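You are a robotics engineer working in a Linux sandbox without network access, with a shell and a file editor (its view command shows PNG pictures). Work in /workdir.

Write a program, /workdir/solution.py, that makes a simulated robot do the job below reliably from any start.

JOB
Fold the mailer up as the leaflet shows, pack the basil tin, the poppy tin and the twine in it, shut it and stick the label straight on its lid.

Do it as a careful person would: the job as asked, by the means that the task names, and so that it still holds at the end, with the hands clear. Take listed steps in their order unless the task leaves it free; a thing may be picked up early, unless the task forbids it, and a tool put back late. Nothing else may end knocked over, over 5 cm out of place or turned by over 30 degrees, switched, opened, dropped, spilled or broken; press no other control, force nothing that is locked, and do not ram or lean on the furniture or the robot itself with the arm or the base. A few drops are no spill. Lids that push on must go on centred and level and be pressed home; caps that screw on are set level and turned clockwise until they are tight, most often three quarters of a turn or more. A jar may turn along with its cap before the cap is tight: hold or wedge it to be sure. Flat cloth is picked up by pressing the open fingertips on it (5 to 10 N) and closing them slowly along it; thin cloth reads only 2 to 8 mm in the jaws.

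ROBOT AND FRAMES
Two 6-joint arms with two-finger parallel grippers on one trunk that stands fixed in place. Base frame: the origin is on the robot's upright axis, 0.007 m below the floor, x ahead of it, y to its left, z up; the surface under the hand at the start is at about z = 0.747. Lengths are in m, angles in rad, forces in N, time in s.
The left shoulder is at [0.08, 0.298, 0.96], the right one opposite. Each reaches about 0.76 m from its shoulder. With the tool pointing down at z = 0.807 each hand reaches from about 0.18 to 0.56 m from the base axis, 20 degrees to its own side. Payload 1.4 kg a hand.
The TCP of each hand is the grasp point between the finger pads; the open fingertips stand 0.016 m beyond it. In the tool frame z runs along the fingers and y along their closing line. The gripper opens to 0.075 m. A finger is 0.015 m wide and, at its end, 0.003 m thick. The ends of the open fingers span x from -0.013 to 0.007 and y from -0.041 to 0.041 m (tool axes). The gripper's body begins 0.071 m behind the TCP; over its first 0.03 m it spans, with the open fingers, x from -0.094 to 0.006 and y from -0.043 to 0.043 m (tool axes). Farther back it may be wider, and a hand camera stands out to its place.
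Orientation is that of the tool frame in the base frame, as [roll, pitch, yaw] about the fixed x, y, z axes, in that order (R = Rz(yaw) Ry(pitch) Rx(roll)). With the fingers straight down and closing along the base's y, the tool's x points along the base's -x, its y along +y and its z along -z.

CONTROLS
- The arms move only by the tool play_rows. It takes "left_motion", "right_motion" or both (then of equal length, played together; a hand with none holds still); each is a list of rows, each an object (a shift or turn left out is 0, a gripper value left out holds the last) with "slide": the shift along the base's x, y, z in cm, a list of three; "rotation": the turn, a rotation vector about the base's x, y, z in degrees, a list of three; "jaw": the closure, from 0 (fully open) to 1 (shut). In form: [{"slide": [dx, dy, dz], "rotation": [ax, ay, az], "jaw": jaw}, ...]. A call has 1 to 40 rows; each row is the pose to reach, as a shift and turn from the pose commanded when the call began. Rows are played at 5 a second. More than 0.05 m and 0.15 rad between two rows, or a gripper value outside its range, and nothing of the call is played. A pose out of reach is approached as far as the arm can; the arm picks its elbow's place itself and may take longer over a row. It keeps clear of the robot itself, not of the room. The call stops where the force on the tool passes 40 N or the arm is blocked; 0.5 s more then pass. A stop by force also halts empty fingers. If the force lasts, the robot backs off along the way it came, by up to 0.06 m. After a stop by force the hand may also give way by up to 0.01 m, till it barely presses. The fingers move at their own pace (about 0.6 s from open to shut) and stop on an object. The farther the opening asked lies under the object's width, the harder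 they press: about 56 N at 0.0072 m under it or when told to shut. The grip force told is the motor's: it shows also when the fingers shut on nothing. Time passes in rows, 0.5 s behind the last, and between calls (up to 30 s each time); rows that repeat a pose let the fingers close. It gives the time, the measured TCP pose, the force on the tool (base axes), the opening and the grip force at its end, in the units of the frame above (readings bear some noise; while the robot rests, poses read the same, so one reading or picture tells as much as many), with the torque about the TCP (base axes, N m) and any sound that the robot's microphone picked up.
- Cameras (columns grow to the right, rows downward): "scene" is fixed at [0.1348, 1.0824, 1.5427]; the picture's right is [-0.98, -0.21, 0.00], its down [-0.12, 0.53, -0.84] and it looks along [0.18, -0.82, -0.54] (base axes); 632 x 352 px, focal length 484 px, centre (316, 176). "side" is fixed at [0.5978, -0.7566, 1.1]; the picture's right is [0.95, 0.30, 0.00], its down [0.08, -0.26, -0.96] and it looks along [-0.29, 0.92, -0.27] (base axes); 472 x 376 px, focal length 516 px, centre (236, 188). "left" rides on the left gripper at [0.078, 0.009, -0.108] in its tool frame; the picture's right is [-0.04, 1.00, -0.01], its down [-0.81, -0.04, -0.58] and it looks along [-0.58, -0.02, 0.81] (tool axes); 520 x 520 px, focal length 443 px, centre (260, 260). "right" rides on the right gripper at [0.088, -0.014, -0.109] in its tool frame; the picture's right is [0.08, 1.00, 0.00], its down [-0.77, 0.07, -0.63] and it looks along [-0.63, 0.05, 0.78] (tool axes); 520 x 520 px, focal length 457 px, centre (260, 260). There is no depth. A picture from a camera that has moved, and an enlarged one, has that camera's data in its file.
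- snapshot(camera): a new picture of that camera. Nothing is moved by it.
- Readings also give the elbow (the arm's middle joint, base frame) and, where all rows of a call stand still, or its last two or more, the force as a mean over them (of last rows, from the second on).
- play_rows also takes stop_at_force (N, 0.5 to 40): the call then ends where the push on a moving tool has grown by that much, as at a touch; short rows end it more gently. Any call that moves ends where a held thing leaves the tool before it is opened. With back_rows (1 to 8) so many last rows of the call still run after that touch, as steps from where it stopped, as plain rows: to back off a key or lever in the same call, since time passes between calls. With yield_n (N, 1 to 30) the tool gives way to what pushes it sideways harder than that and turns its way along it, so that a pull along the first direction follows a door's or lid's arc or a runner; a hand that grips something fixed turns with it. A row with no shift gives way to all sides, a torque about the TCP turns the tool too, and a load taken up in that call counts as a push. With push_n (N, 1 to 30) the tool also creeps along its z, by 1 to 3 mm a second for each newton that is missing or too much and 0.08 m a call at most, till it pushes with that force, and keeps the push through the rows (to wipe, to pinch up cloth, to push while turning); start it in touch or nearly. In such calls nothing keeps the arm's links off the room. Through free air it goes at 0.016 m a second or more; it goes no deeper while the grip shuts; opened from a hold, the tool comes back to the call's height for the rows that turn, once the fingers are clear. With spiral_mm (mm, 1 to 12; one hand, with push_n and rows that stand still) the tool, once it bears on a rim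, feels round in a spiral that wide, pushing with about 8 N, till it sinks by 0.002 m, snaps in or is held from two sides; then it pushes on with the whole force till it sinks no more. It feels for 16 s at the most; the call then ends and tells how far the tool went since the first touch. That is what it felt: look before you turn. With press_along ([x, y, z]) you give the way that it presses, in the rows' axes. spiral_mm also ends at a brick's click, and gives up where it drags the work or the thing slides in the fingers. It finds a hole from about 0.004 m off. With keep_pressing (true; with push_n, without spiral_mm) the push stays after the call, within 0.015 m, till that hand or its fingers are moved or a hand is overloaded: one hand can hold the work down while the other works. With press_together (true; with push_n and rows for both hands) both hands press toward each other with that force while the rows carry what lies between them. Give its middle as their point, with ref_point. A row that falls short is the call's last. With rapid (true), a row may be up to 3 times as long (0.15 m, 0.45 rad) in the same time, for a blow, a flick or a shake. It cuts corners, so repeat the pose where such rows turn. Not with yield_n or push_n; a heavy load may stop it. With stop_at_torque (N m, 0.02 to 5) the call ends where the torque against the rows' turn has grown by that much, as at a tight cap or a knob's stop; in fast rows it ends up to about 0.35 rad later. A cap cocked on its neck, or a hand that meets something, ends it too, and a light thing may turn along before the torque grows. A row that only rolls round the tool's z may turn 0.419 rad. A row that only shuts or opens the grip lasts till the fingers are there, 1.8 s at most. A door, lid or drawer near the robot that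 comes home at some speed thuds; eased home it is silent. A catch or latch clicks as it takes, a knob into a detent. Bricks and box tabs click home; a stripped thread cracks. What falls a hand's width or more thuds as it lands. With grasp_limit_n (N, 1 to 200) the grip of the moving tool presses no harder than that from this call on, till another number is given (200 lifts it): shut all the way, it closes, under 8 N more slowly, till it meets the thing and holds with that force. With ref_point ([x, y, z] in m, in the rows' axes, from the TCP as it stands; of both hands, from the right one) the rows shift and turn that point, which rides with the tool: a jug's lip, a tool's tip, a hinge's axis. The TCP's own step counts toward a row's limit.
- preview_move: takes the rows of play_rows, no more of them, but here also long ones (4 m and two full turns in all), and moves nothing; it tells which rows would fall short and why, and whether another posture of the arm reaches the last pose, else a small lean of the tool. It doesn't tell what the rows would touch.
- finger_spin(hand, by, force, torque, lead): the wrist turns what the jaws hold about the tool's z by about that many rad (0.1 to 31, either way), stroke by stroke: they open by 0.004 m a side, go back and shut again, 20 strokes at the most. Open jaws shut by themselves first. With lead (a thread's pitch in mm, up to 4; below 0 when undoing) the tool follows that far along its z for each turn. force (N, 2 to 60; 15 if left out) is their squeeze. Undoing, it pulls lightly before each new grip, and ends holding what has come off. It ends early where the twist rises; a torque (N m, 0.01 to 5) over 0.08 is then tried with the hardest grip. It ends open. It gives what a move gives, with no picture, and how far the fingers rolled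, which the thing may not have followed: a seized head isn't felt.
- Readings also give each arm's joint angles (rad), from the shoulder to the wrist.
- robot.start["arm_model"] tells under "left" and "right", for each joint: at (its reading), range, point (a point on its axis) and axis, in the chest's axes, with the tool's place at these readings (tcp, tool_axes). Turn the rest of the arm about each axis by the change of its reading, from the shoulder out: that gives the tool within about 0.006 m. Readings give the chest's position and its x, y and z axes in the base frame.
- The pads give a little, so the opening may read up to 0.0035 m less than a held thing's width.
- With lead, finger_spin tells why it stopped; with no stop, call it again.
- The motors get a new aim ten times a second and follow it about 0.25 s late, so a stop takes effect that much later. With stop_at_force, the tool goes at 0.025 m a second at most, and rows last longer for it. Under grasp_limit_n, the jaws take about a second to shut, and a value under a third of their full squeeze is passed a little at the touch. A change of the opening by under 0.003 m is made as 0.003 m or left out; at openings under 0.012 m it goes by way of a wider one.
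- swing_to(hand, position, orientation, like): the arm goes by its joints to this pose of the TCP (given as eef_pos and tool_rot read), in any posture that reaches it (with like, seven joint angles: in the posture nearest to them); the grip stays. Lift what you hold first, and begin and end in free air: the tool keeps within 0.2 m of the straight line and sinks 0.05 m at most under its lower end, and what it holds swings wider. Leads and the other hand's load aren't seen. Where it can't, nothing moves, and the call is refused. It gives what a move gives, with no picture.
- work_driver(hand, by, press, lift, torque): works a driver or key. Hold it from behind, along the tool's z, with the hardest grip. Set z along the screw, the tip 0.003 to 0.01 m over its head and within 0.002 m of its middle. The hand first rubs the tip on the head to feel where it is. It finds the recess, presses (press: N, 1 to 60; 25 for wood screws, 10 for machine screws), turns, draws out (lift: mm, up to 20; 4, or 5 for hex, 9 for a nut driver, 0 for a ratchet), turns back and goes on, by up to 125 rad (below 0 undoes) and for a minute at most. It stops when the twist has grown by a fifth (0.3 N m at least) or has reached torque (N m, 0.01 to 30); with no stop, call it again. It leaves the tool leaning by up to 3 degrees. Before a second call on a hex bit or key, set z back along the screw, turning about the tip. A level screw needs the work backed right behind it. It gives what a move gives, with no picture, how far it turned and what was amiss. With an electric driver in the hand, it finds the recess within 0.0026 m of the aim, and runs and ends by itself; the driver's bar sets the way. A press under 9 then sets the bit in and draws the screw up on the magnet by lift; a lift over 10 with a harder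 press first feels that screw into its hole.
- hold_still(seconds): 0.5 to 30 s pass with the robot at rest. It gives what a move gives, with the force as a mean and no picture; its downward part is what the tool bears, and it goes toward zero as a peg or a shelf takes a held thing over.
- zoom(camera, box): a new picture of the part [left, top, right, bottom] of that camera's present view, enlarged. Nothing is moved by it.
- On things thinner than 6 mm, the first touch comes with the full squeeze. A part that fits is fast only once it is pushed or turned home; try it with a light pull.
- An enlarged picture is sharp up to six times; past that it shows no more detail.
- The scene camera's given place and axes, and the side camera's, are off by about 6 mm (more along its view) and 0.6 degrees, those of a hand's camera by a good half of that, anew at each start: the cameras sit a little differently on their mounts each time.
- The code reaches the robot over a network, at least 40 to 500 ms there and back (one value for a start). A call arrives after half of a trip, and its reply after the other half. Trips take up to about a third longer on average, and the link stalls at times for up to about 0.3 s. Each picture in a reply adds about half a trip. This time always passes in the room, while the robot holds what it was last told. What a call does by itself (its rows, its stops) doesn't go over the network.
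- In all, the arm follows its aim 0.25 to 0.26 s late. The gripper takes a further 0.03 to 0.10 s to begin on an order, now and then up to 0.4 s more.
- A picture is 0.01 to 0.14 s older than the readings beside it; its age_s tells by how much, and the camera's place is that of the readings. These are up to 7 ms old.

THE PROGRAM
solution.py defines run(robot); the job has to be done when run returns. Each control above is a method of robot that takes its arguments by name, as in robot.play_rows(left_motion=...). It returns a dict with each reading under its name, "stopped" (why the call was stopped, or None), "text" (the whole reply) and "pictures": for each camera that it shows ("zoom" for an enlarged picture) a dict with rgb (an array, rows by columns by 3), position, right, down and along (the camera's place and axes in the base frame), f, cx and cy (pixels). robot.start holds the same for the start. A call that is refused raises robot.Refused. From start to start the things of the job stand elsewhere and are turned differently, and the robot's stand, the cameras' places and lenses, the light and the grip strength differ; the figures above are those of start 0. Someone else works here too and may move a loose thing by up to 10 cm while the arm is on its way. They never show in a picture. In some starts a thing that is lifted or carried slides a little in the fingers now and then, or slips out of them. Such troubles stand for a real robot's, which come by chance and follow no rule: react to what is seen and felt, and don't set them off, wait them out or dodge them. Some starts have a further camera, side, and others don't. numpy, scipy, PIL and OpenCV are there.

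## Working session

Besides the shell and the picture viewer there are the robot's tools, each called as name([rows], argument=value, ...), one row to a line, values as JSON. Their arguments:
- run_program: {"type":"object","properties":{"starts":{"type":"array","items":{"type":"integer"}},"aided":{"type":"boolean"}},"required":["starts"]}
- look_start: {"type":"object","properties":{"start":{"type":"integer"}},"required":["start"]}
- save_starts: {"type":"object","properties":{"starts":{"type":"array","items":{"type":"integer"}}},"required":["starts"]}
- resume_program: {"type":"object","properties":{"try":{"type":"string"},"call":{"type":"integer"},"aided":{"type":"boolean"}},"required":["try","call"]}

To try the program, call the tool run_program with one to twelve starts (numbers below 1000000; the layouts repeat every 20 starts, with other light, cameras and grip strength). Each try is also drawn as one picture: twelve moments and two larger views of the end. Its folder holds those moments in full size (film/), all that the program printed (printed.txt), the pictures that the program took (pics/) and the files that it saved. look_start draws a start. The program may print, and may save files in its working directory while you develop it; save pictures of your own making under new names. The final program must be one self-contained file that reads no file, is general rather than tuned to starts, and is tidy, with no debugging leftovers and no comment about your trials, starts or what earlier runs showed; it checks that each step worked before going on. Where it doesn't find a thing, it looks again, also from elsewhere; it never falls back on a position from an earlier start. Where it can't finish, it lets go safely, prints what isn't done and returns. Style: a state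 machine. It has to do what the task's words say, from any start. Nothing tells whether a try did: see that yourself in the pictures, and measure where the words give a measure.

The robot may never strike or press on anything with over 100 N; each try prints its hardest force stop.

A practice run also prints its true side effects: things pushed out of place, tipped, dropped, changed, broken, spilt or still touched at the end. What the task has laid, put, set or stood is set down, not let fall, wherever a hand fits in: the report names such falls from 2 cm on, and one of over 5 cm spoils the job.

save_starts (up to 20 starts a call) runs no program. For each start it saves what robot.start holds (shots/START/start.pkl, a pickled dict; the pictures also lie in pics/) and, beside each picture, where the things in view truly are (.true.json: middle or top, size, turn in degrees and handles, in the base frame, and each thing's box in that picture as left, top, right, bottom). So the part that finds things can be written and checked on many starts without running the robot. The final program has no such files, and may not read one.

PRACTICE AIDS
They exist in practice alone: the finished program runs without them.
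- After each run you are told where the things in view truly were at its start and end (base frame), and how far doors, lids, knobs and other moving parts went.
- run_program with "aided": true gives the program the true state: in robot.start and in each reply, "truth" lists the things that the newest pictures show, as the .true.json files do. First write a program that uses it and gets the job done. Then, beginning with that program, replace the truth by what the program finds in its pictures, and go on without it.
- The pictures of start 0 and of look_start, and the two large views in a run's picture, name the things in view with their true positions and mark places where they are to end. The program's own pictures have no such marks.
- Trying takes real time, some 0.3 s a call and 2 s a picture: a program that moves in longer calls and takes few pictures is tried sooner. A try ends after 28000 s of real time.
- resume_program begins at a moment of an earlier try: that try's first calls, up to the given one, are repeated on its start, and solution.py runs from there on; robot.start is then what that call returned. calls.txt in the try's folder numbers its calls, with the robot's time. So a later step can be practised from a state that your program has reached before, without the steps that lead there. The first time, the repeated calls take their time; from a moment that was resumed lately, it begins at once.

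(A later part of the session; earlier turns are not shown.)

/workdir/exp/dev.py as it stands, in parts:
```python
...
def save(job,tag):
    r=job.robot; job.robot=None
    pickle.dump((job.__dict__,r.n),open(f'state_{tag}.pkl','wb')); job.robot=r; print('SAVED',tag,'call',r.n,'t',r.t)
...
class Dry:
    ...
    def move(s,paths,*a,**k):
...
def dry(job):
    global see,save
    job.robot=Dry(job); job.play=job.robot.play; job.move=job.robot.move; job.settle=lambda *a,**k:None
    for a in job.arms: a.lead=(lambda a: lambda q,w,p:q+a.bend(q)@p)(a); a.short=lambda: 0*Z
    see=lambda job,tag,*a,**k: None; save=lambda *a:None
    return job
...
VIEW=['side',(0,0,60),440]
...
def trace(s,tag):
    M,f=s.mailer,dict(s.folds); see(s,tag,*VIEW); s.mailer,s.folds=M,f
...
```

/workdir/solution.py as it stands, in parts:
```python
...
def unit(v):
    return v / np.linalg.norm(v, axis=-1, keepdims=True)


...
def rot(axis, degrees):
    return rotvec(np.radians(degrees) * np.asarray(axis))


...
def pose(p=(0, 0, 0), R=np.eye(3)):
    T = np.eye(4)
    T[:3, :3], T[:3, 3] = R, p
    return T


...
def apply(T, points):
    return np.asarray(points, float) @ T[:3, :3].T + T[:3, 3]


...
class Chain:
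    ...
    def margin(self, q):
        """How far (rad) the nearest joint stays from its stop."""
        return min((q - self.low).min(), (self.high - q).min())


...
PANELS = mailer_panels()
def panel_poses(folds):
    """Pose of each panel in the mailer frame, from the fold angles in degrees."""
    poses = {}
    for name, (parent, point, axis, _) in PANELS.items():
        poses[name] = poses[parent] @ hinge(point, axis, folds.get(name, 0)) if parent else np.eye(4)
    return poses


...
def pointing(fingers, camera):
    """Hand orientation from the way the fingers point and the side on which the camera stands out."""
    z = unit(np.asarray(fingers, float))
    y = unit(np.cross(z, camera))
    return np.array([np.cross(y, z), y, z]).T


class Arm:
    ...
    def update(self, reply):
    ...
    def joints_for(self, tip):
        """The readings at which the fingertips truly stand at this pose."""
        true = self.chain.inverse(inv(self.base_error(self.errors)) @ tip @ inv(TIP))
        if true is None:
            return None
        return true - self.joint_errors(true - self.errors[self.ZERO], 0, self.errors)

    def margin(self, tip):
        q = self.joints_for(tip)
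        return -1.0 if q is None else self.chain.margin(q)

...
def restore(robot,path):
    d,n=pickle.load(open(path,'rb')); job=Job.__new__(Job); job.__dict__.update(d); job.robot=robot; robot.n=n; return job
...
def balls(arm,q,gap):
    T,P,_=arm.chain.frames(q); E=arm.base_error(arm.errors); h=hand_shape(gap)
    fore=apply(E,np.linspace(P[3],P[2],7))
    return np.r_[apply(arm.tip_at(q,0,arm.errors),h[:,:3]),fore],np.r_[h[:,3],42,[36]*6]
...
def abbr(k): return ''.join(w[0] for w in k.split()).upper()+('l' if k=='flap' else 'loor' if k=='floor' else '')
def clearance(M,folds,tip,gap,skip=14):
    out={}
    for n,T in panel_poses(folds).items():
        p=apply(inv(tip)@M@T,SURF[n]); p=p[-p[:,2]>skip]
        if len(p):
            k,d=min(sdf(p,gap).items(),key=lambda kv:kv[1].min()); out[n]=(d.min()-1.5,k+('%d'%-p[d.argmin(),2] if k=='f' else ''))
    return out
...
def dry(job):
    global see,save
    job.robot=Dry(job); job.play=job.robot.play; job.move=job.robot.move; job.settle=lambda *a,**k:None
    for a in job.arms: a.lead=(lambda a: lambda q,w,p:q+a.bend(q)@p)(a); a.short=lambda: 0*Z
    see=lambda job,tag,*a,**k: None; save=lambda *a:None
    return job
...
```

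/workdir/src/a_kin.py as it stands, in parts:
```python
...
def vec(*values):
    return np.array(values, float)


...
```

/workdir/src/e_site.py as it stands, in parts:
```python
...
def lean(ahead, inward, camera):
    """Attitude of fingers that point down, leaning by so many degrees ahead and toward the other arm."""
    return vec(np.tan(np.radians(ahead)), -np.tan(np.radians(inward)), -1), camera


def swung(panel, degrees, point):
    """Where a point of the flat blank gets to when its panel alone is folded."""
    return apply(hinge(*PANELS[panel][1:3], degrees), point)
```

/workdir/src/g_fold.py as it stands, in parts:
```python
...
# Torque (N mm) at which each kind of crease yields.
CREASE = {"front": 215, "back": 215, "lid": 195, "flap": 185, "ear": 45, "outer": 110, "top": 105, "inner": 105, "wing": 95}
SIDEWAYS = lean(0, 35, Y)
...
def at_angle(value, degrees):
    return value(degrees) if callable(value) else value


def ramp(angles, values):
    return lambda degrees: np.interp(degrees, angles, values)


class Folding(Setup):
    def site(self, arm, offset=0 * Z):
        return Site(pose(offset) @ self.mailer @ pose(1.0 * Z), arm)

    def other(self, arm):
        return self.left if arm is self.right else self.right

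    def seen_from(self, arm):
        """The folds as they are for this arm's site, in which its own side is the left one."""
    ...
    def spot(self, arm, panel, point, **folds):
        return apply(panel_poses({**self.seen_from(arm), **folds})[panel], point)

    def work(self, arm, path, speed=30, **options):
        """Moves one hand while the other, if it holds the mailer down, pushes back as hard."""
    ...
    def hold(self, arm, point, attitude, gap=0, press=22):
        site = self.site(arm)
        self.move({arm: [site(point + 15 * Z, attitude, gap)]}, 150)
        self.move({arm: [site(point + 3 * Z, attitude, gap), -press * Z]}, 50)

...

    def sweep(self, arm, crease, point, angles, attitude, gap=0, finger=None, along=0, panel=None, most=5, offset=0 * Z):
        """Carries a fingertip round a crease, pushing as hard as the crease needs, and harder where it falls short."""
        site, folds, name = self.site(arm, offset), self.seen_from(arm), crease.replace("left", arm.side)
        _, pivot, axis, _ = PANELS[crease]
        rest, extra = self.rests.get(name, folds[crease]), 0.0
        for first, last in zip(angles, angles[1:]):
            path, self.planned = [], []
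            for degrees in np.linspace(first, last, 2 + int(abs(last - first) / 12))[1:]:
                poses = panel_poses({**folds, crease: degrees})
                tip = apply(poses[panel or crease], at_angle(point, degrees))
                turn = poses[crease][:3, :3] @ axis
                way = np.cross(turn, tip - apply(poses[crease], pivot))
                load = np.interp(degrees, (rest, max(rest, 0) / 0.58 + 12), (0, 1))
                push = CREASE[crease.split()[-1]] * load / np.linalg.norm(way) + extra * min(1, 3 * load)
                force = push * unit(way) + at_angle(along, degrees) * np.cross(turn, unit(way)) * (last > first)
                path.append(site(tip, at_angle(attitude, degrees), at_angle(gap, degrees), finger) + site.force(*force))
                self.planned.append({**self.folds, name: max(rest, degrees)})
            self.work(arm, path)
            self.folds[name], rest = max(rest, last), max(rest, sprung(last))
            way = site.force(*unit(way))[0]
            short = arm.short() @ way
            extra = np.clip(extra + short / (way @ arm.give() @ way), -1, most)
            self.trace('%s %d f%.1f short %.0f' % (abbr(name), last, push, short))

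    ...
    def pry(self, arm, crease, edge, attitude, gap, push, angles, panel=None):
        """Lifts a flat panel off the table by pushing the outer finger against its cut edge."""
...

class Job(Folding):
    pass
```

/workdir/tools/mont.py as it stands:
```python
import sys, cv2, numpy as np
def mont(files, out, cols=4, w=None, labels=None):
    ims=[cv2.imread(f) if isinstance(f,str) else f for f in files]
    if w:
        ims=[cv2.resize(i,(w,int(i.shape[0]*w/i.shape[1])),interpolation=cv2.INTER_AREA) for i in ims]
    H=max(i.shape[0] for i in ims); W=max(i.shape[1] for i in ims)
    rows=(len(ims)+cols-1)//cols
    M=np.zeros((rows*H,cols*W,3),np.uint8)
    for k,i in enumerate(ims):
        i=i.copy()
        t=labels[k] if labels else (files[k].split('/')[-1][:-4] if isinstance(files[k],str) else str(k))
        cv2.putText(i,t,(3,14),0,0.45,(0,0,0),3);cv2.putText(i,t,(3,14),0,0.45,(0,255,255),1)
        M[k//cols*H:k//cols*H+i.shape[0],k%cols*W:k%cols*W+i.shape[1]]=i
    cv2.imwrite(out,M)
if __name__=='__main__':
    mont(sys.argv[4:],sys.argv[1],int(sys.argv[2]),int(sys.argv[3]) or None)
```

resume_program(try="038_start11", call=127, aided=true)

```text
start 11: the program ran to its end; ended at 337 s after 49 calls; force stops 0; side effects: none; picture: runs/041_start11/film.png
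truly, at the start (base frame, m): mailer middle [0.361, -0.058, 0.743], turned -74.0 degrees; basil tin middle [0.692, 0.145, 0.751], turned -6.0 degrees; mailer inside top [0.365, -0.057, 0.744], turned -74.0 degrees; poppy tin middle [0.63, 0.215, 0.751], turned 133.0 degrees; twine middle [0.678, 0.315, 0.751], turned 63.0 degrees; label middle [0.569, -0.436, 0.816], turned -69.0 degrees; mailer right outer wall middle [0.398, -0.184, 0.743], turned to -0.0 degrees (shut 90.0, open 0.0); mailer right front ear middle [0.319, -0.2, 0.743], turned to -0.0 degrees (shut 90.0, open 0.0); mailer right wall top middle [0.406, -0.214, 0.743], turned to 0.0 degrees (shut 90.0, open 0.0); mailer right inner wall middle [0.415, -0.243, 0.743], turned to 0.0 degrees (shut 90.0, open 0.0); mailer front wall middle [0.283, -0.081, 0.743], turned to -0.0 degrees (shut 90.0, open 0.0); mailer right back ear middle [0.472, -0.154, 0.743], turned to 0.0 degrees (shut 90.0, open 0.0); mailer back wall middle [0.439, -0.035, 0.743], turned to -0.0 degrees (shut 90.0, open 0.0); mailer right lid wing middle [0.548, -0.12, 0.743], turned to 0.0 degrees (shut 90.0, open 0.0); mailer lid middle [0.516, -0.013, 0.743], turned to -0.0 degrees (shut 90.0, open 0.0); mailer left front ear middle [0.249, 0.037, 0.743], turned to -0.0 degrees (shut 90.0, open 0.0)
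truly, at the end (base frame, m): mailer middle [0.337, 0.012, 0.743], turned -90.0 degrees; basil tin middle [0.692, 0.145, 0.751], turned -6.0 degrees; mailer inside top [0.341, 0.013, 0.744], turned -90.0 degrees; poppy tin middle [0.63, 0.215, 0.751], turned 133.0 degrees; twine middle [0.678, 0.315, 0.751], turned 63.0 degrees; label middle [0.569, -0.436, 0.816], turned -69.0 degrees; mailer right lid wing middle [0.411, -0.099, 0.849], turned to 16.4 degrees (shut 90.0, open 0.0); mailer left inner wall middle [0.336, 0.205, 0.743], turned to 0.3 degrees (shut 90.0, open 0.0); mailer left wall top middle [0.336, 0.174, 0.743], turned to -0.4 degrees (shut 90.0, open 0.0); mailer right back ear middle [0.398, -0.111, 0.768], turned to -1.3 degrees (shut 90.0, open 0.0); mailer left lid wing middle [0.416, 0.125, 0.848], turned to -0.9 degrees (shut 90.0, open 0.0); mailer left back ear middle [0.397, 0.136, 0.768], turned to -1.3 degrees (shut 90.0, open 0.0); mailer left outer wall middle [0.336, 0.144, 0.743], turned to 0.0 degrees (shut 90.0, open 0.0); mailer left front ear middle [0.27, 0.136, 0.766], turned to -7.8 degrees (shut 90.0, open 0.0); mailer right inner wall middle [0.337, -0.18, 0.744], turned to 0.8 degrees (shut 90.0, open 0.0); mailer right wall top middle [0.337, -0.149, 0.743], turned to 0.8 degrees (shut 90.0, open 0.0)
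truly, parts that move: mailer right outer wall turns from 90 (shut) to 0 (open) degrees: -0 at the start, -0 to 0.8 on the way, 0 at the end; mailer right front ear turns from 90 (shut) to 0 (open) degrees: -0 at the start, -7.8 to -0 on the way, -7.8 at the end; mailer right wall top turns from 90 (shut) to 0 (open) degrees: 0 at the start, 0 to 0.8 on the way, 0.8 at the end; mailer right inner wall turns from 90 (shut) to 0 (open) degrees: 0 at the start, 0 to 0.8 on the way, 0.8 at the end; mailer front wall turns from 90 (shut) to 0 (open) degrees: -0 at the start, -0 to 69.4 on the way, 69.4 at the end; mailer right back ear turns from 90 (shut) to 0 (open) degrees: 0 at the start, -2.3 to 0 on the way, -1.3 at the end; mailer back wall turns from 90 (shut) to 0 (open) degrees: -0 at the start, -0 to 75.6 on the way, 75.6 at the end; mailer right lid wing turns from 90 (shut) to 0 (open) degrees: 0 at the start, 0 to 37 on the way, 16.4 at the end
RW 15 f2.0 short 2 [135] d [ 0. -0.  0.] 0.1  RW=14 | l[128  49   4]F[-2  6 22] r[ 166 -122   14]F[-5 -8  0]
RW 38 f2.5 short 1 [137] d [ 0. -0.  0.] 0.0  RW=37 | l[128  49   4]F[-1  5 19] r[ 166 -113   28]F[-5 -9  3]
landed [144] d [ 0. -0. -0.] 0.0  RW=15 | l[-13  30   1]F[ 1  0 24] r[ 155 -138   34]F[ 3 -4  6]
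under [146] d [ 0. -0. -0.] 0.0  RW=22 B=4 | l[-10  26   3]F[ 0  4 25] r[161 -66  35]F[ 4 -4 -1]
B 25 f2.1 short 10 [148] d [ 0. -0. -0.] 0.1  L=6 B=16 | l[-12  29   1]F[-1 -1 24] r[145 -64  48]F[ 6  0 -5]
B 50 f3.9 short 2 [150] d [ 0. -0. -0.] 0.3  RW=17 B=43 | l[-11  29   2]F[-3  0 25] r[114 -68  81]F[ 4 -1 -4]
B 78 f4.1 short -5 [152] d [ 0.  0. -0.] 0.3  B=74 | l[-9 28  3]F[-3 -1 26] r[ 64 -71  99]F[ 5 -1 -3]
B 35 f0.0 short -1 [154] d [ 0. -0. -0.] 0.3  L=1 B=34 | l[-13  30   2]F[-1 -1 24] r[129 -62  68]F[-5  1  2]
hooked [156] d [ 1.  0. -0.] 0.3  RW=31 | l[-13  29   2]F[-1 -2 23] r[136 -81  29]F[ 3 -3 -2]
B 60 f1.3 short 0 [161] d [-5. 10. 10.] 0.3 tilt[6] RW=26 LO=3 B=50 | l[  2 181  -8]F[-3 -1 26] r[109 -87  62]F[ 5 -2 -1]
B 90 f2.4 short 7 [163] d [-7. 10. 17.] -0.2 tilt[8] LI=2 LT=2 RW=16 LBE=-3 B=74 | l[  3 181 -14]F[-1  0 26] r[ 75 -88  70]F[ 7  0 -2]
B 115 f3.9 short -6 [165] d [-9.  7. -0.] -1.0  LI=0 LT=-0 LO=0 LBE=-1 | l[  3 183   3]F[ 0  1 27] r[ 32 -88  74]F[ 6 -2 -2]
B 132 f2.7 short -4 [167] d [-9.  7. -0.] -1.0   | l[  1 184   2]F[ 1  0 25] r[ 12 -87  64]F[ 5 -2  0]
B 142 f1.9 short -0 [169] d [-9.  7.  0.] -1.0  RBE=-2 | l[  0 183   2]F[ 1  1 26] r[  4 -88  57]F[ 2 -3  4]
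B 143 f1.9 short 1 [171] d [-9.  7.  0.] -1.0   | l[  0 183   2]F[ 1  0 25] r[  4 -88  57]F[ 2 -2  4]
B 75 f0.0 short 0 [173] d [-9.  7. -0.] -1.0   | l[ -2 184   1]F[ 2 -2 26] r[ 96 -81  87]F[-5  1  2]
survey [176] d [-9.  7.  0.] -0.9   | l[ 11 182  86]F[ 0 -1 -2] r[ 102 -175   86]F[-3  1  1]
SAVED back call 176 t 335.9
```

```bash
cd /workdir && ls runs/041_start11/pics | grep png | tr '\n' ' '; ./last 4 400 '(144|146|152|156|161|163|165|176)_zoom'
```

```text
161_zoom.png 170_zoom.png 172_zoom.png 180_zoom.png 182_zoom.png 184_zoom.png 187_zoom.png 189_zoom.png 191_zoom.png 193_zoom.png 199_zoom.png 201_zoom.png 203_zoom.png 206_zoom.png 208_zoom.png 210_zoom.png 212_zoom.png 215_zoom.png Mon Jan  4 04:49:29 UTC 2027
runs/041_start11
```

```bash
cd /workdir && cat > last <<'P'
#!/bin/bash
# last COLS WIDTH [sed line selection e.g. '2p;5,7p'] [pattern] [run]: montage of a run's pictures
cd /workdir; R=${5:-$(ls -d runs/* | tail -1)}
python3 tools/mont.py v/a.png $1 $2 $(ls $R/pics/*.png | grep -v /000_ | grep -E "${4:-zoom}" | sed -n "${3:-p}")
P
./last 4 400 '4p;7p;9,13p;$p'
```

```text
(no output)
```

View /workdir/v/a.png

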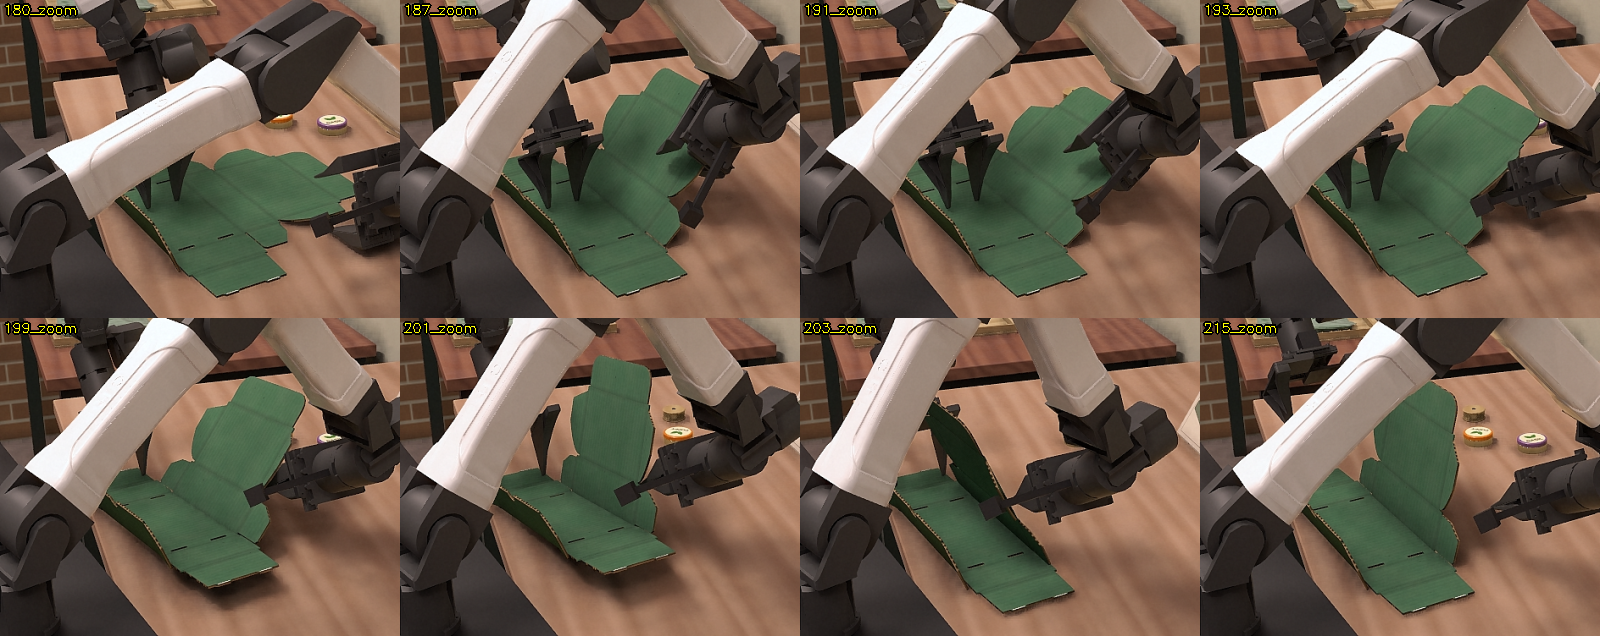

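```bash
cd /workdir && python3 - <<'P'
s=open('src/e_site.py').read()
s=s.replace('''def swung(''','''def bulge(attitude, way, length):
    """How far the shut fingers stand out from their tips' middle in a direction, over so much of their length."""
    outline = [(x, y * (1.6 + 0.18 * back), -back) for back in (0, length) for x in (6.5, -7 - back) for y in (1, -1)]
    return (np.array(outline) @ pointing(*attitude).T @ way).max()


def bearing(degrees):
    """Camera side that is turned outward from the robot's side by so much."""
    return rot(Z, -degrees) @ -X


def swung(''')
open('src/e_site.py','w').write(s)
s=open('src/g_fold.py').read()
s=s.replace("most=5, offset=0 * Z):","most=5, offset=0 * Z,\n              overlap=0):")
s=s.replace('''                path.append(site(tip,''','''                if overlap:
                    tip = tip - unit(way) * bulge(at_angle(attitude, degrees), unit(way), overlap)
                path.append(site(tip,''')
s=s.replace("(0, 1))\n                push","(0, 1))\n                if crease in (\"front\", \"back\"):\n                    load *= np.interp(degrees, (131, 140), (1, 1.5))\n                push")
open('src/g_fold.py','w').write(s)
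P
cat > tools/att.py <<'P'
import sys,itertools
exec(open('/workdir/solution.py').read())
class N: pass
job=dry(restore(N(),STATE)); job.folds={n:job.folds.get(n,0) for n in PANELS}; L,R=job.arms; Z0=job.mailer[2,3]
def score(arm,w,folds,skip):
    T,gap=w[:2]; q=arm.joints_for(T)
    if q is None: return -99,'reach'
    c=clearance(job.mailer,folds,T,gap,skip); n=min(c,key=c.get); p,r=balls(arm,q,gap)
    o=job.other(arm); b,rb=balls(o,o.q,o.gap)
    return min((c[n][0],abbr(n)+c[n][1]),(arm.chain.margin(q)*80,'joint'),((np.maximum(p[:,0]-160,p[:,2]-845)-r).min()/1.5,'slab'),((p[:,2]-r)[r>0].min()-Z0,'table'),((np.linalg.norm(p[:,None]-b,axis=2)-r[:,None]-rb).min()/2.5,'hands'))
def search(tag,f,A,I,B,top=5):
    res=sorted(((f(lean(a,i,bearing(b))),a,i,b) for a in A for i in I for b in B),reverse=True)
    print(tag,' | '.join(f'{a},{i},{b}: {s[0]:.0f} {s[1]}' for s,a,i,b in res[:top]))
P
cat > exp/e4.py <<'P'
STATE='/workdir/runs/041_start11/state_back.pkl'
P
./mk e4; cat > /tmp/s.py <<'P'
exec(open('/workdir/tools/att.py').read())
job.mailer=pose((345,0,Z0)); job.folds.update(front=80,back=82); job.folds['left wing']=18
job.hold(R,(0,60,0),SIDEWAYS,30)
for ear,x in(('left front ear',-80),('left back ear',80)):
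  for a in(-15,45,90,120,155):
    f={**job.folds,ear:a}; T=panel_poses(f)[ear]
    search(f'{ear} {a}',lambda att:score(L,job.site(L)(apply(T,(x,138,-1.5))-T[:3,2]*bulge(att,T[:3,2],18),att),f,34),(0,15,30,45),(0,15,30,45,60),(-45,-20,0,20,45,70,90,120))
P
python3 /tmp/s.py
```

```text
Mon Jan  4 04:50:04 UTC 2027
   1 r hold  r:RW=-12(f66) r:Fl=8(body) r:L=-13(f67) r:RBE=-2(f15) r:B=-4(f28)Traceback (most recent call last):
  File "/tmp/s.py", line 7, in <module>
    search(f'{ear} {a}',lambda att:score(L,job.site(L)(apply(T,(x,138,-1.5))-T[:3,2]*bulge(att,T[:3,2],18),att),f,34),(0,15,30,45),(0,15,30,45,60),(-45,-20,0,20,45,70,90,120))
    ~~~~~~^^^^^^^^^^^^^^^^^^^^^^^^^^^^^^^^^^^^^^^^^^^^^^^^^^^^^^^^^^^^^^^^^^^^^^^^^^^^^^^^^^^^^^^^^^^^^^^^^^^^^^^^^^^^^^^^^^^^^^^^^^^^^^^^^^^^^^^^^^^^^^^^^^^^^^^^^^^^^^^^^^^^^
  File "<string>", line 12, in search
  File "<string>", line 12, in <genexpr>
  File "/tmp/s.py", line 7, in <lambda>
    search(f'{ear} {a}',lambda att:score(L,job.site(L)(apply(T,(x,138,-1.5))-T[:3,2]*bulge(att,T[:3,2],18),att),f,34),(0,15,30,45),(0,15,30,45,60),(-45,-20,0,20,45,70,90,120))
                                   ~~~~~^^^^^^^^^^^^^^^^^^^^^^^^^^^^^^^^^^^^^^^^^^^^^^^^^^^^^^^^^^^^^^^^^^^^^^^^^^^^^
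  File "<string>", line 8, in score
ValueError: min() iterable argument is empty
```

```bash
cd /workdir && sed -i "s/c=clearance(job.mailer,folds,T,gap,skip);/c=clearance(job.mailer,folds,T,gap,skip) or {'floor':(99,'')};/" tools/att.py && python3 /tmp/s.py | tail -10
```

```text
left front ear -15 0,15,90: 42 slab | 0,0,90: 39 hands | 0,0,70: 35 slab | 0,30,90: 35 joint | 0,15,70: 32 slab
left front ear 45 0,15,90: 53 hands | 0,30,90: 46 joint | 0,0,70: 45 hands | 0,0,90: 44 hands | 0,15,120: 43 slab
left front ear 90 15,15,70: 47 hands | 15,15,90: 45 hands | 15,30,70: 41 joint | 15,15,120: 40 slab | 15,0,70: 40 hands
left front ear 120 15,30,70: 45 joint | 15,30,90: 41 joint | 0,15,120: 39 hands | 15,15,70: 38 hands | 15,15,120: 38 hands
left front ear 155 0,30,120: 40 hands | 0,15,120: 29 hands | 0,15,90: 27 hands | 0,15,70: 27 hands | 15,15,120: 25 Ff34
left back ear -15 0,45,-20: 36 LWbody | 15,45,-45: 32 table | 15,60,20: 32 table | 0,60,20: 32 table | 0,60,0: 31 table
left back ear 45 30,45,-45: 38 LWbody | 30,45,-20: 35 LWbody | 0,60,0: 31 LIbody | 0,60,20: 31 LIbody | 15,60,20: 31 LIbody
left back ear 90 30,30,90: 31 LFEbody | 30,15,70: 31 LFEbody | 30,15,90: 30 Fbody | 30,30,70: 29 LWbody | 30,0,70: 29 Fbody
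left back ear 120 15,15,120: 29 LWbody | 15,0,90: 28 LWbody | 30,30,70: 26 LFEbody | 15,0,120: 26 LWcam | 45,15,20: 26 Fbody
left back ear 155 30,15,70: 23 Lbody | 30,15,90: 23 hands | 30,30,90: 20 LWbody | 30,0,70: 18 Lbody | 30,30,120: 17 Fbody
```

```bash
cd /workdir && cat > /tmp/s.py <<'P'
exec(open('/workdir/tools/att.py').read())
job.mailer=pose((345,0,Z0)); job.folds.update(front=80,back=82); job.folds['left wing']=18
job.hold(R,(0,60,0),SIDEWAYS,30)
def sc(att,ear,x,a):
    f={**job.folds,ear:a}; T=panel_poses(f)[ear]
    s=score(L,job.site(L)(apply(T,(x,138,-1.5))-T[:3,2]*bulge(att,T[:3,2],22),att),f,42); return s[0],s[1]+'@%d'%a
for ear,x in(('left front ear',-80),('left back ear',80)):
    search(ear,lambda att:min(sc(att,ear,x,a) for a in(-15,45,90,120,155)),(0,10,20,30,40),(10,20,30,40),(60,75,90,105))
P
python3 /tmp/s.py | tail -2
```

```text
left front ear 10,20,90: 30 slab@-15 | 10,20,75: 29 slab@-15 | 0,30,90: 29 LWbody@120 | 0,40,90: 28 joint@-15 | 0,20,90: 27 LWbody@120
left back ear 40,40,105: -7 LWbody@-15 | 40,10,105: -9 LWbody@-15 | 40,30,105: -9 LWbody@-15 | 40,40,90: -10 LWf54@-15 | 40,30,90: -10 LWf53@-15
```

```bash
cd /workdir && python3 - <<'P'
s=open('src/g_fold.py').read()
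s=s.replace('''class Folding(''','''def turning(*keys):
    """Attitude that goes through keys of (fold angle, lean ahead, lean inward, camera bearing)."""
    angles, *columns = zip(*keys)

    def attitude(degrees):
        ahead, inward, side = (np.interp(degrees, angles, column) for column in columns)
        return lean(ahead, inward, bearing(side))

    return attitude


class Folding(''')
s=s.replace('''

class Job(Folding):''','''
    def fold_ears(self, arm):
        self.hold(self.other(arm), (0, 60, 0), SIDEWAYS, 30, 14)
        site = self.site(arm)
        attitude = lean(8, 24, Y)
        start = self.spot(arm, "left front ear", (-80, 138, -18))
        self.move({arm: [site(start + vec(0, 25, 55), attitude), site(start, attitude)]}, 120)
        self.sweep(arm, "left front ear", (-78, 136, -1.5), (-10, 45, 90, 130, 160, 161, 70), attitude, overlap=20, most=2)
        self.move({arm: [site((-20, 160, 75), attitude)]}, 120)
        attitude = turning((-15, 15, 52, 20), (45, 38, 54, 25), (90, 35, 32, 70), (155, 30, 22, 80))
        start = self.spot(arm, "left back ear", (80, 138, -25))
        self.move({arm: [site(start + vec(0, 50, 35), attitude(-15)), site(start, attitude(-15))]}, 120)
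        self.sweep(arm, "left back ear", (78, 136, -1.5), (-10, 45, 90, 130, 160, 161, 70), attitude, overlap=20, most=2)
        self.move({arm: [site((20, 170, 70), attitude(80))]}, 120)


class Job(Folding):''')
open('src/g_fold.py','w').write(s)
P
cat > exp/e4.py <<'P'
STATE='/workdir/runs/041_start11/state_back.pkl'
def steps(job):
    L,R=job.arms; VIEW[1:]=(0,-90,50),260
    job.move({R:[job.site(R)((0,200,100),SIDEWAYS)],L:[job.site(L)((0,110,70),SIDEWAYS,30)]},150)
    job.fold_ears(R); job.survey(); save(job,'ears')
P
./dry e4
```

```text
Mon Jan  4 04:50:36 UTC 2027
   1 rl   l:Fl=1(f56) l:LW=-8(f42)
   5 rl sweep/work  r:RFE=-1(f21)
   6 rl sweep/work  r:RFE=3(f14)
   8 rl sweep/work  r:RFE=4(f14)
   9 rl sweep/work  r:RFE=4(f14)
   13 rl sweep/work  r:RBE=-1(f23)
   14 rl sweep/work  r:RBE=1(f14) r:RW=5(f55)
calls 19 time 48
```

resume_program(try="041_start11", call=176, aided=true)

```text
start 11: the program ran to its end; ended at 399 s after 32 calls; force stops 0; side effects: post mailer is still touched; picture: runs/042_start11/film.png
truly, at the start (base frame, m): mailer middle [0.361, -0.058, 0.743], turned -74.0 degrees; basil tin middle [0.692, 0.145, 0.751], turned -6.0 degrees; mailer inside top [0.365, -0.057, 0.744], turned -74.0 degrees; poppy tin middle [0.63, 0.215, 0.751], turned 133.0 degrees; twine middle [0.678, 0.315, 0.751], turned 63.0 degrees; label middle [0.569, -0.436, 0.816], turned -69.0 degrees; mailer right outer wall middle [0.398, -0.184, 0.743], turned to -0.0 degrees (shut 90.0, open 0.0); mailer right front ear middle [0.319, -0.2, 0.743], turned to -0.0 degrees (shut 90.0, open 0.0); mailer right wall top middle [0.406, -0.214, 0.743], turned to 0.0 degrees (shut 90.0, open 0.0); mailer right inner wall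 middle [0.415, -0.243, 0.743], turned to 0.0 degrees (shut 90.0, open 0.0); mailer front wall middle [0.283, -0.081, 0.743], turned to -0.0 degrees (shut 90.0, open 0.0); mailer right back ear middle [0.472, -0.154, 0.743], turned to 0.0 degrees (shut 90.0, open 0.0); mailer back wall middle [0.439, -0.035, 0.743], turned to -0.0 degrees (shut 90.0, open 0.0); mailer right lid wing middle [0.548, -0.12, 0.743], turned to 0.0 degrees (shut 90.0, open 0.0); mailer lid middle [0.516, -0.013, 0.743], turned to -0.0 degrees (shut 90.0, open 0.0); mailer left front ear middle [0.249, 0.037, 0.743], turned to -0.0 degrees (shut 90.0, open 0.0)
truly, at the end (base frame, m): mailer middle [0.339, 0.012, 0.743], turned -89.0 degrees; basil tin middle [0.692, 0.145, 0.751], turned -6.0 degrees; mailer inside top [0.343, 0.012, 0.744], turned -89.0 degrees; poppy tin middle [0.63, 0.215, 0.751], turned 133.0 degrees; twine middle [0.678, 0.315, 0.751], turned 63.0 degrees; label middle [0.569, -0.436, 0.816], turned -69.0 degrees; mailer left outer wall middle [0.335, 0.143, 0.743], turned to 0.2 degrees (shut 90.0, open 0.0); mailer right wall top middle [0.343, -0.149, 0.743], turned to 0.8 degrees (shut 90.0, open 0.0); mailer left front ear middle [0.275, 0.134, 0.768], turned to -7.8 degrees (shut 90.0, open 0.0); mailer right inner wall middle [0.344, -0.18, 0.744], turned to 0.8 degrees (shut 90.0, open 0.0); mailer left back ear middle [0.4, 0.137, 0.767], turned to -1.3 degrees (shut 90.0, open 0.0); mailer front wall middle [0.281, 0.011, 0.77], turned to 81.5 degrees (shut 90.0, open 0.0); mailer right outer wall middle [0.342, -0.119, 0.743], turned to -0.0 degrees (shut 90.0, open 0.0); mailer back wall middle [0.403, 0.014, 0.768], turned to 67.2 degrees (shut 90.0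, open 0.0); mailer right back ear middle [0.384, -0.087, 0.776], turned to 88.5 degrees (shut 90.0, open 0.0); mailer left wall top middle [0.335, 0.174, 0.743], turned to -0.4 degrees (shut 90.0, open 0.0)
truly, parts that move: mailer right outer wall turns from 90 (shut) to 0 (open) degrees: -0 at the start, -0.1 to 0.8 on the way, -0 at the end; mailer right front ear turns from 90 (shut) to 0 (open) degrees: -0 at the start, -7.8 to 18.2 on the way, 2.6 at the end; mailer right wall top turns from 90 (shut) to 0 (open) degrees: 0 at the start, 0 to 0.8 on the way, 0.8 at the end; mailer right inner wall turns from 90 (shut) to 0 (open) degrees: 0 at the start, 0 to 0.8 on the way, 0.8 at the end; mailer front wall turns from 90 (shut) to 0 (open) degrees: -0 at the start, -0 to 99.1 on the way, 81.5 at the end; mailer right back ear turns from 90 (shut) to 0 (open) degrees: 0 at the start, -2.3 to 156.7 on the way, 88.5 at the end; mailer back wall turns from 90 (shut) to 0 (open) degrees: -0 at the start, -0 to 78 on the way, 67.2 at the end; mailer right lid wing turns from 90 (shut) to 0 (open) degrees: 0 at the start, 0 to 37 on the way, 16.4 at the end
RFE 45 f1.2 short -3 [182] d [-1.  0. -0.] -0.2  RFE=9 F=92 | l[-3 61  4]F[ 1  1 20] r[ -53 -136   28]F[-5  0  1]
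RFE 90 f1.0 short 14 [184] d [-0.  0. -0.] -0.1  RFE=18 F=98 | l[-3 61  4]F[ 0  0 20] r[ -47 -132   30]F[-4 -6  4]
RFE 130 f3.2 short -5 [186] d [-0.  0. -0.] -0.1  RFE=5 | l[ 0 60  5]F[ 0  4 20] r[ -55 -104   26]F[-4 -4  2]
RFE 160 f2.0 short -14 [188] d [-0. -0. -0.] -0.2  F=95 | l[-1 60  5]F[ 0  3 20] r[-60 -73  24]F[ 0 -1  2]
RFE 161 f0.2 short -10 [190] d [-0. -0. -0.] -0.2  F=97 | l[-2 61  5]F[ 0  2 20] r[-57 -73  24]F[-1  0  1]
RFE 70 f0.0 short -2 [192] d [ 1. -0. -0.] 0.9  RFE=7 | l[-3 61  5]F[ 1  2 19] r[ -52 -125   32]F[1 3 0]
RBE 45 f1.2 short -5 [196] d [ 2. -0. -0.] 1.2  RBE=54 RFE=3 F=82 | l[-2 61  5]F[ 1  2 19] r[  28 -130   26]F[ 2 -1 -3]
RBE 90 f0.3 short -1 [198] d [ 2. -0. -0.] 1.2  RBE=84 B=78 | l[-3 61  5]F[ 1  1 19] r[  25 -117   35]F[ 0 -2 -2]
RBE 130 f0.2 short 1 [200] d [ 2. -0. -0.] 1.1  RBE=127 B=70 | l[-3 62  5]F[ 1  0 18] r[ 26 -84  31]F[-1 -2  2]
RBE 160 f0.4 short -1 [202] d [ 2. -0. -0.] 1.1  RBE=157 B=67 | l[-3 62  4]F[ 1  1 18] r[ 42 -68  29]F[-2 -3  1]
RBE 161 f0.3 short 1 [204] d [ 2. -0. -0.] 1.1   | l[-3 62  5]F[ 1  0 18] r[ 41 -69  28]F[-2 -3  2]
RBE 70 f0.0 short 1 [206] d [ 2. -0. -0.] 1.2  RBE=88 | l[-3 62  5]F[ 0  1 18] r[  27 -123   32]F[-3 -1  2]
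survey [208] d [ 2. -0. -0.] 1.2   | l[-3 62  5]F[-1  2 19] r[  17 -166   77]F[ 2  1 -2]
SAVED ears call 208 t 398.2
```

```bash
cd /workdir && sed -i 's/    job.robot=Dry(job);/    job.planned=None; job.robot=Dry(job);/' exp/dev.py; ./last 4 400 '1,2p;4p;6,8p;10p;$p'
```

```text
(no output)
```

View /workdir/v/a.png

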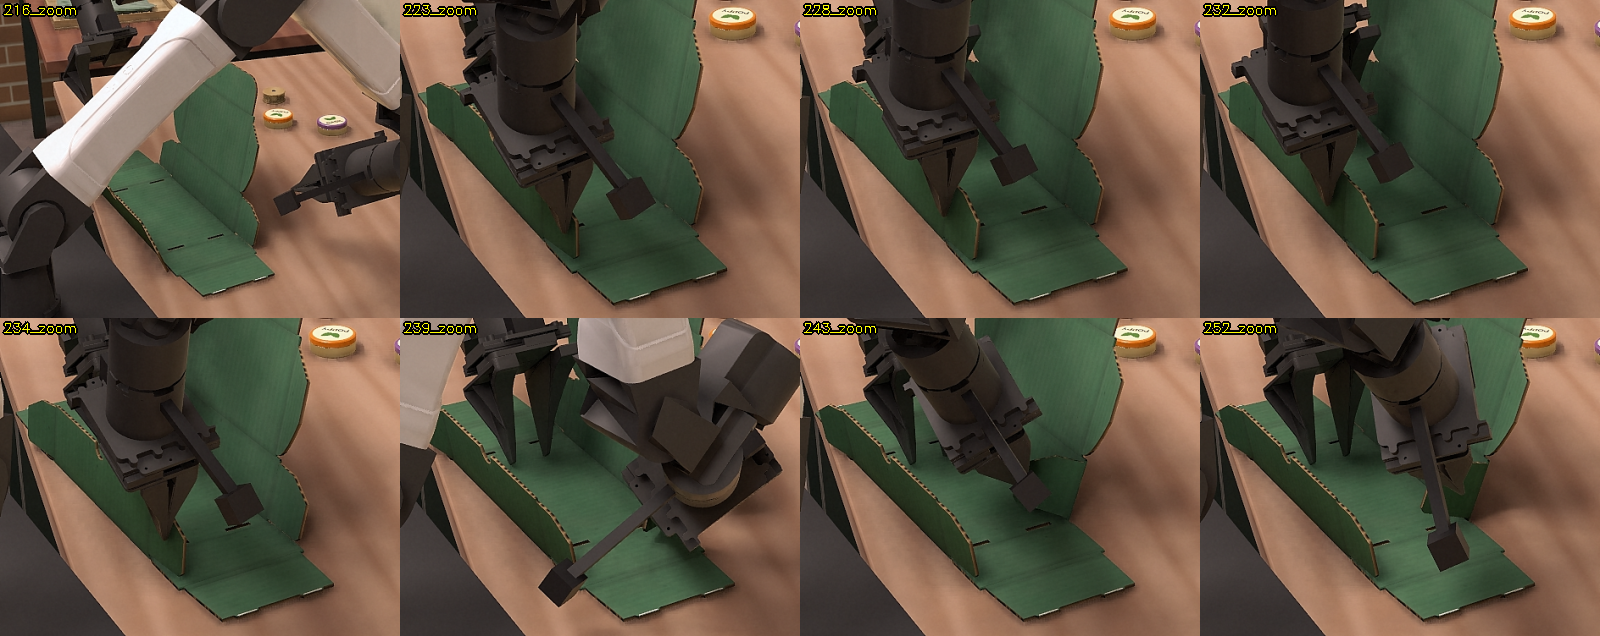

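```bash
cd /workdir && python3 - <<'P'
s=open('src/g_fold.py').read()
s=s.replace('"ear": 45','"ear": 22')
i=s.index('    def fold_ears'); j=s.index('\n\nclass Job')
s=s[:i]+'''    def fold_ears(self, arm):
        self.hold(self.other(arm), (0, 60, 0), SIDEWAYS, 30, 16)
        site, angles = self.site(arm), (-10, 60, 110, 150, 151, 70)
        attitude = turning((-15, 15, 52, 20), (45, 38, 54, 25), (90, 35, 32, 70), (155, 30, 22, 80))
        start = self.spot(arm, "left back ear", (80, 138, -25))
        self.move({arm: [site(start + vec(0, 50, 35), attitude(-15)), site(start, attitude(-15))]}, 120)
        self.sweep(arm, "left back ear", (76, 136, -1.5), angles, attitude, overlap=20, most=2)
        self.move({arm: [site((20, 170, 60), attitude(80))]}, 120)
        attitude = turning((-15, 0, 40, 115), (60, 0, 42, 100), (155, 5, 32, 85))
        start = self.spot(arm, "left front ear", (-80, 140, -20))
        self.move({arm: [site(start + vec(10, 35, 35), attitude(-15)), site(start, attitude(-15))]}, 120)
        self.sweep(arm, "left front ear", (-76, 139, -1.5), angles, attitude, overlap=20, most=2)
        self.move({arm: [site((-20, 170, 60), attitude(80))]}, 120)

    def roll_side(self, arm):
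        self.pry(arm, "left outer", vec(0, 219.3, 0), lambda a: lean(10, 12 - 0.5 * a, -X), 30, 4, (0, 12, 28))
        self.survey()
        site, point = self.site(arm), (-6, 203, -1.5)
        attitude = turning((15, 20, 52, 0), (90, 25, 30, 0))
        self.move({arm: [site((-6, 235, 20), attitude(0)), site((-6, 210, 6), attitude(0))]}, 100)
        self.sweep(arm, "left outer", point, (10, 50, 92), attitude, ramp((25, 85), (0, 54)), -Y, panel="left inner", most=2)
        self.folds[arm.side + " outer"] = 90
        self.sweep(arm, "left top", point, (0, 45, 90), turning((0, 25, 30, 0), (80, 25, 5, 0)), 54, -Y, panel="left inner", most=2)
        self.sweep(arm, "left inner", point, (0, 30, 60, 80), turning((0, 25, 5, 0), (40, 25, 0, 0)),
                   lambda a: 14 + 38 * np.cos(np.radians(a)), -Y, most=2)
        attitude = lean(25, 0, -X)
        self.work(arm, [site((-6, 100, 18), attitude, 14) + (-2 * Z,), (0.0,), (0.0,), (0.0,)])
        self.trace('pinched %.1f' % arm.gap)
        self.work(arm, [(-8 * Z,), (0 * Z,), (30.0,)])
        self.trace('pushed')
        self.move({arm: [site((-25, 100, 85), attitude, 30)]}, 80)
'''+s[j:]
open('src/g_fold.py','w').write(s)
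P
cat >> exp/e4.py <<'P'
    VIEW[1:]=(0,-110,50),260
    job.roll_side(R); job.survey(); save(job,'side'); print(job.heard)
P
./dry e4
```

```text
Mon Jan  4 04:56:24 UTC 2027
   5 rl sweep/work  r:RBE=-1(f24)
   6 rl sweep/work  r:RBE=3(f14) r:RW=3(f56)
   11 r fold_ears  r:RFE=4(f20)
   12 rl sweep/work  r:RFE=1(f19)
   14 rl sweep/work  r:RFE=6(f15)
   15 rl sweep/work  r:RFE=6(f15)
   16 rl sweep/work  r:RFE=6(f15)
   25 rl sweep/work  r:RI=-3(f17)
   26 rl sweep/work  r:RI=-3(f17)
   27 rl sweep/work  r:RI=5(f14)
   29 rl sweep/work  r:RFE=0(f14) r:RO=5(f14)
   30 rl sweep/work  r:RFE=-1(f31) r:RO=4(f38) r:RT=6(f22)
   31 rl sweep/work  r:RFE=-1(f35) r:RBE=2(f16) r:RO=4(f43) r:RT=6(f25) r:RI=2(f15)
   32 rl roll_side/work  r:RFE=-5(f38) r:RBE=2(f16) r:RO=-5(f41) r:RT=-5(f40) r:RI=-6(f32)
   33 rl roll_side/work slab=10 r:RFE=-5(f38) r:RBE=4(f16) r:RO=-5(f41) r:RT=-5(f40) r:RI=-6(f32)
   34 r roll_side slab=13 r:RFE=5(f24)

calls 34 time 83
```

resume_program(try="041_start11", call=176, aided=true)

```text
start 11: the program ran to its end; ended at 446 s after 58 calls; force stops 0; side effects: post mailer is still touched; picture: runs/043_start11/film.png
truly, at the start (base frame, m): mailer middle [0.361, -0.058, 0.743], turned -74.0 degrees; basil tin middle [0.692, 0.145, 0.751], turned -6.0 degrees; mailer inside top [0.365, -0.057, 0.744], turned -74.0 degrees; poppy tin middle [0.63, 0.215, 0.751], turned 133.0 degrees; twine middle [0.678, 0.315, 0.751], turned 63.0 degrees; label middle [0.569, -0.436, 0.816], turned -69.0 degrees; mailer right outer wall middle [0.398, -0.184, 0.743], turned to -0.0 degrees (shut 90.0, open 0.0); mailer right front ear middle [0.319, -0.2, 0.743], turned to -0.0 degrees (shut 90.0, open 0.0); mailer right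 wall top middle [0.406, -0.214, 0.743], turned to 0.0 degrees (shut 90.0, open 0.0); mailer right inner wall middle [0.415, -0.243, 0.743], turned to 0.0 degrees (shut 90.0, open 0.0); mailer front wall middle [0.283, -0.081, 0.743], turned to -0.0 degrees (shut 90.0, open 0.0); mailer right back ear middle [0.472, -0.154, 0.743], turned to 0.0 degrees (shut 90.0, open 0.0); mailer back wall middle [0.439, -0.035, 0.743], turned to -0.0 degrees (shut 90.0, open 0.0); mailer right lid wing middle [0.548, -0.12, 0.743], turned to 0.0 degrees (shut 90.0, open 0.0); mailer lid middle [0.516, -0.013, 0.743], turned to -0.0 degrees (shut 90.0, open 0.0); mailer left front ear middle [0.249, 0.037, 0.743], turned to -0.0 degrees (shut 90.0, open 0.0)
truly, at the end (base frame, m): mailer middle [0.337, 0.012, 0.743], turned -90.0 degrees; basil tin middle [0.692, 0.145, 0.751], turned -6.0 degrees; mailer inside top [0.341, 0.012, 0.744], turned -90.0 degrees; poppy tin middle [0.63, 0.215, 0.751], turned 133.0 degrees; twine middle [0.678, 0.315, 0.751], turned 63.0 degrees; label middle [0.569, -0.436, 0.816], turned -69.0 degrees; mailer left outer wall middle [0.336, 0.143, 0.743], turned to 0.1 degrees (shut 90.0, open 0.0); mailer right front ear middle [0.299, -0.09, 0.774], turned to 85.3 degrees (shut 90.0, open 0.0); mailer left back ear middle [0.401, 0.136, 0.767], turned to -1.3 degrees (shut 90.0, open 0.0); mailer left front ear middle [0.272, 0.135, 0.767], turned to -7.8 degrees (shut 90.0, open 0.0); mailer front wall middle [0.276, 0.011, 0.769], turned to 74.2 degrees (shut 90.0, open 0.0); mailer back wall middle [0.402, 0.012, 0.768], turned to 67.2 degrees (shut 90.0, open 0.0); mailer left wall top middle [0.336, 0.174, 0.743], turned to -0.4 degrees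 (shut 90.0, open 0.0); mailer right back ear middle [0.38, -0.089, 0.776], turned to 85.9 degrees (shut 90.0, open 0.0); mailer right outer wall middle [0.338, -0.119, 0.744], turned to 1.9 degrees (shut 90.0, open 0.0); mailer right wall top middle [0.338, -0.15, 0.745], turned to -0.4 degrees (shut 90.0, open 0.0)
truly, parts that move: mailer right outer wall turns from 90 (shut) to 0 (open) degrees: -0 at the start, -0 to 15.7 on the way, 1.9 at the end; mailer right front ear turns from 90 (shut) to 0 (open) degrees: -0 at the start, -7.8 to 151.5 on the way, 85.3 at the end; mailer right wall top turns from 90 (shut) to 0 (open) degrees: 0 at the start, -1 to 14.5 on the way, -0.4 at the end; mailer right inner wall turns from 90 (shut) to 0 (open) degrees: 0 at the start, -0.6 to 13.3 on the way, 0.3 at the end; mailer front wall turns from 90 (shut) to 0 (open) degrees: -0 at the start, -0 to 88 on the way, 74.2 at the end; mailer right back ear turns from 90 (shut) to 0 (open) degrees: 0 at the start, -1.3 to 153.3 on the way, 85.9 at the end; mailer back wall turns from 90 (shut) to 0 (open) degrees: -0 at the start, -0 to 76 on the way, 67.2 at the end; mailer right lid wing turns from 90 (shut) to 0 (open) degrees: 0 at the start, 0 to 16.4 on the way, 16.4 at the end
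 1 22] r[  31 -123   30]F[ 3 -1 -3]
RBE 110 f0.9 short -3 [184] d [-0. -0. -0.] -0.2  RBE=112 B=71 | l[-5 63  3]F[ 0  0 22] r[ 26 -96  34]F[-1 -4  1]
RBE 150 f0.5 short -2 [186] d [-0. -0. -0.] -0.1  RBE=153 B=67 | l[-5 63  3]F[ 0  0 22] r[ 40 -70  29]F[-2 -1  2]
RBE 151 f0.2 short 0 [188] d [-0. -0. -0.] -0.2  RBE=152 | l[-6 63  3]F[ 0  1 22] r[ 39 -72  28]F[-1 -3  2]
RBE 70 f0.0 short 1 [190] d [-0. -0. -0.] -0.2  RBE=86 | l[-5 63  3]F[ 1  1 22] r[  33 -122   31]F[-2 -1  2]
RFE 60 f0.6 short 9 [194] d [-0. -0. -0.] -0.2  RFE=26 F=88 | l[-5 63  3]F[-1  1 22] r[ -45 -135   28]F[-3 -2 -1]
RFE 110 f1.9 short -4 [196] d [-0. -0. -0.] -0.2  RFE=116 F=76 | l[-3 62  4]F[-1  2 23] r[-25 -91  38]F[-2 -2  2]
RFE 150 f0.7 short 1 [198] d [-0. -0. -0.] -0.2  RFE=150 | l[-4 62  4]F[ 0  1 22] r[-38 -69  31]F[-1 -2  2]
RFE 151 f0.9 short 1 [200] d [-0. -0. -0.] -0.2   | l[-3 62  4]F[-1  1 21] r[-39 -68  31]F[-1 -3  2]
RFE 70 f0.0 short 1 [202] d [-0. -0. -0.] -0.2  RFE=85 | l[-4 63  3]F[ 1  1 21] r[ -32 -126   32]F[ 3  1 -2]
survey [204] d [-0. -0. -0.] -0.2   | l[-4 63  3]F[ 0  1 21] r[ -13 -169   64]F[ 0  1 -2]
SAVED ears call 204 t 394.2
RO 12 f0.9 short 0 [209] d [ 0.  0. -0.] 0.0  RI=6 RT=6 RO=7 | l[-2 60  5]F[ 1  4 22] r[  -2 -201   28]F[ 0 -4 -3]
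RO 28 f1.0 short -1 [211] d [ 0.  0. -0.] 0.0  RI=13 RT=14 RO=16 | l[-2 60  5]F[ 0  5 22] r[  -2 -188   55]F[ 1 -4 -1]
survey [213] d [ 0. -0. -0.] -0.0  RI=-1 RT=-1 RO=2 | l[-3 62  4]F[-2 -1 21] r[  -2 -210   51]F[ 3  1 -1]
RO 50 f1.1 short -5 [216] d [ 0. -0.  0.] -0.0   | l[-3 63  4]F[ 0  1 21] r[  -5 -174   72]F[ 3 -2 -2]
RO 92 f0.1 short -1 [218] d [-0.  0.  0.] -0.0   | l[-5 64  3]F[ 0  0 22] r[  -7 -125   87]F[ 0 -1 -2]
RT 45 f2.3 short -4 [220] d [-0. -0. -0.] -0.0   | l[-3 62  4]F[-1  2 21] r[ -9 -93  82]F[-2 -1  0]
RT 90 f1.3 short -5 [222] d [-0.  0.  0.] -0.0   | l[-2 63  4]F[-1  1 22] r[-11 -90  50]F[0 0 1]
RI 30 f2.8 short -10 [224] d [-0.  0.  0.] -0.0   | l[-4 63  3]F[-1  0 21] r[ -9 -97  31]F[-1 -2  1]
RI 60 f1.8 short -11 [226] d [-0.  0.  0.] -0.0   | l[-5 63  3]F[-1  3 21] r[ -14 -103   20]F[0 1 1]
RI 80 f1.8 short -12 [228] d [-0.  0.  0.] -0.0   | l[-5 63  3]F[ 0  1 20] r[ -12 -110   16]F[0 1 2]
pinched 1.9 [230] d [ 1. -0.  0.] 0.2  RFE=90 F=74 | l[-4 63  4]F[ 0  1 21] r[ -10 -103   16]F[3 2 0]
pushed [232] d [ 1. -0.  0.] 0.2  RFE=85 | l[-4 63  4]F[ 0  1 21] r[ -6 -99  19]F[ 0  1 -2]
survey [234] d [ 1. -0.  0.] 0.2   | l[-4 63  4]F[ 0  2 21] r[-23 -97  87]F[ 1 -1 -1]
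SAVED side call 234 t 444.9
```

```bash
cd /workdir && ./last 4 400 '12p;17,$p'
```

```text
(no output)
```

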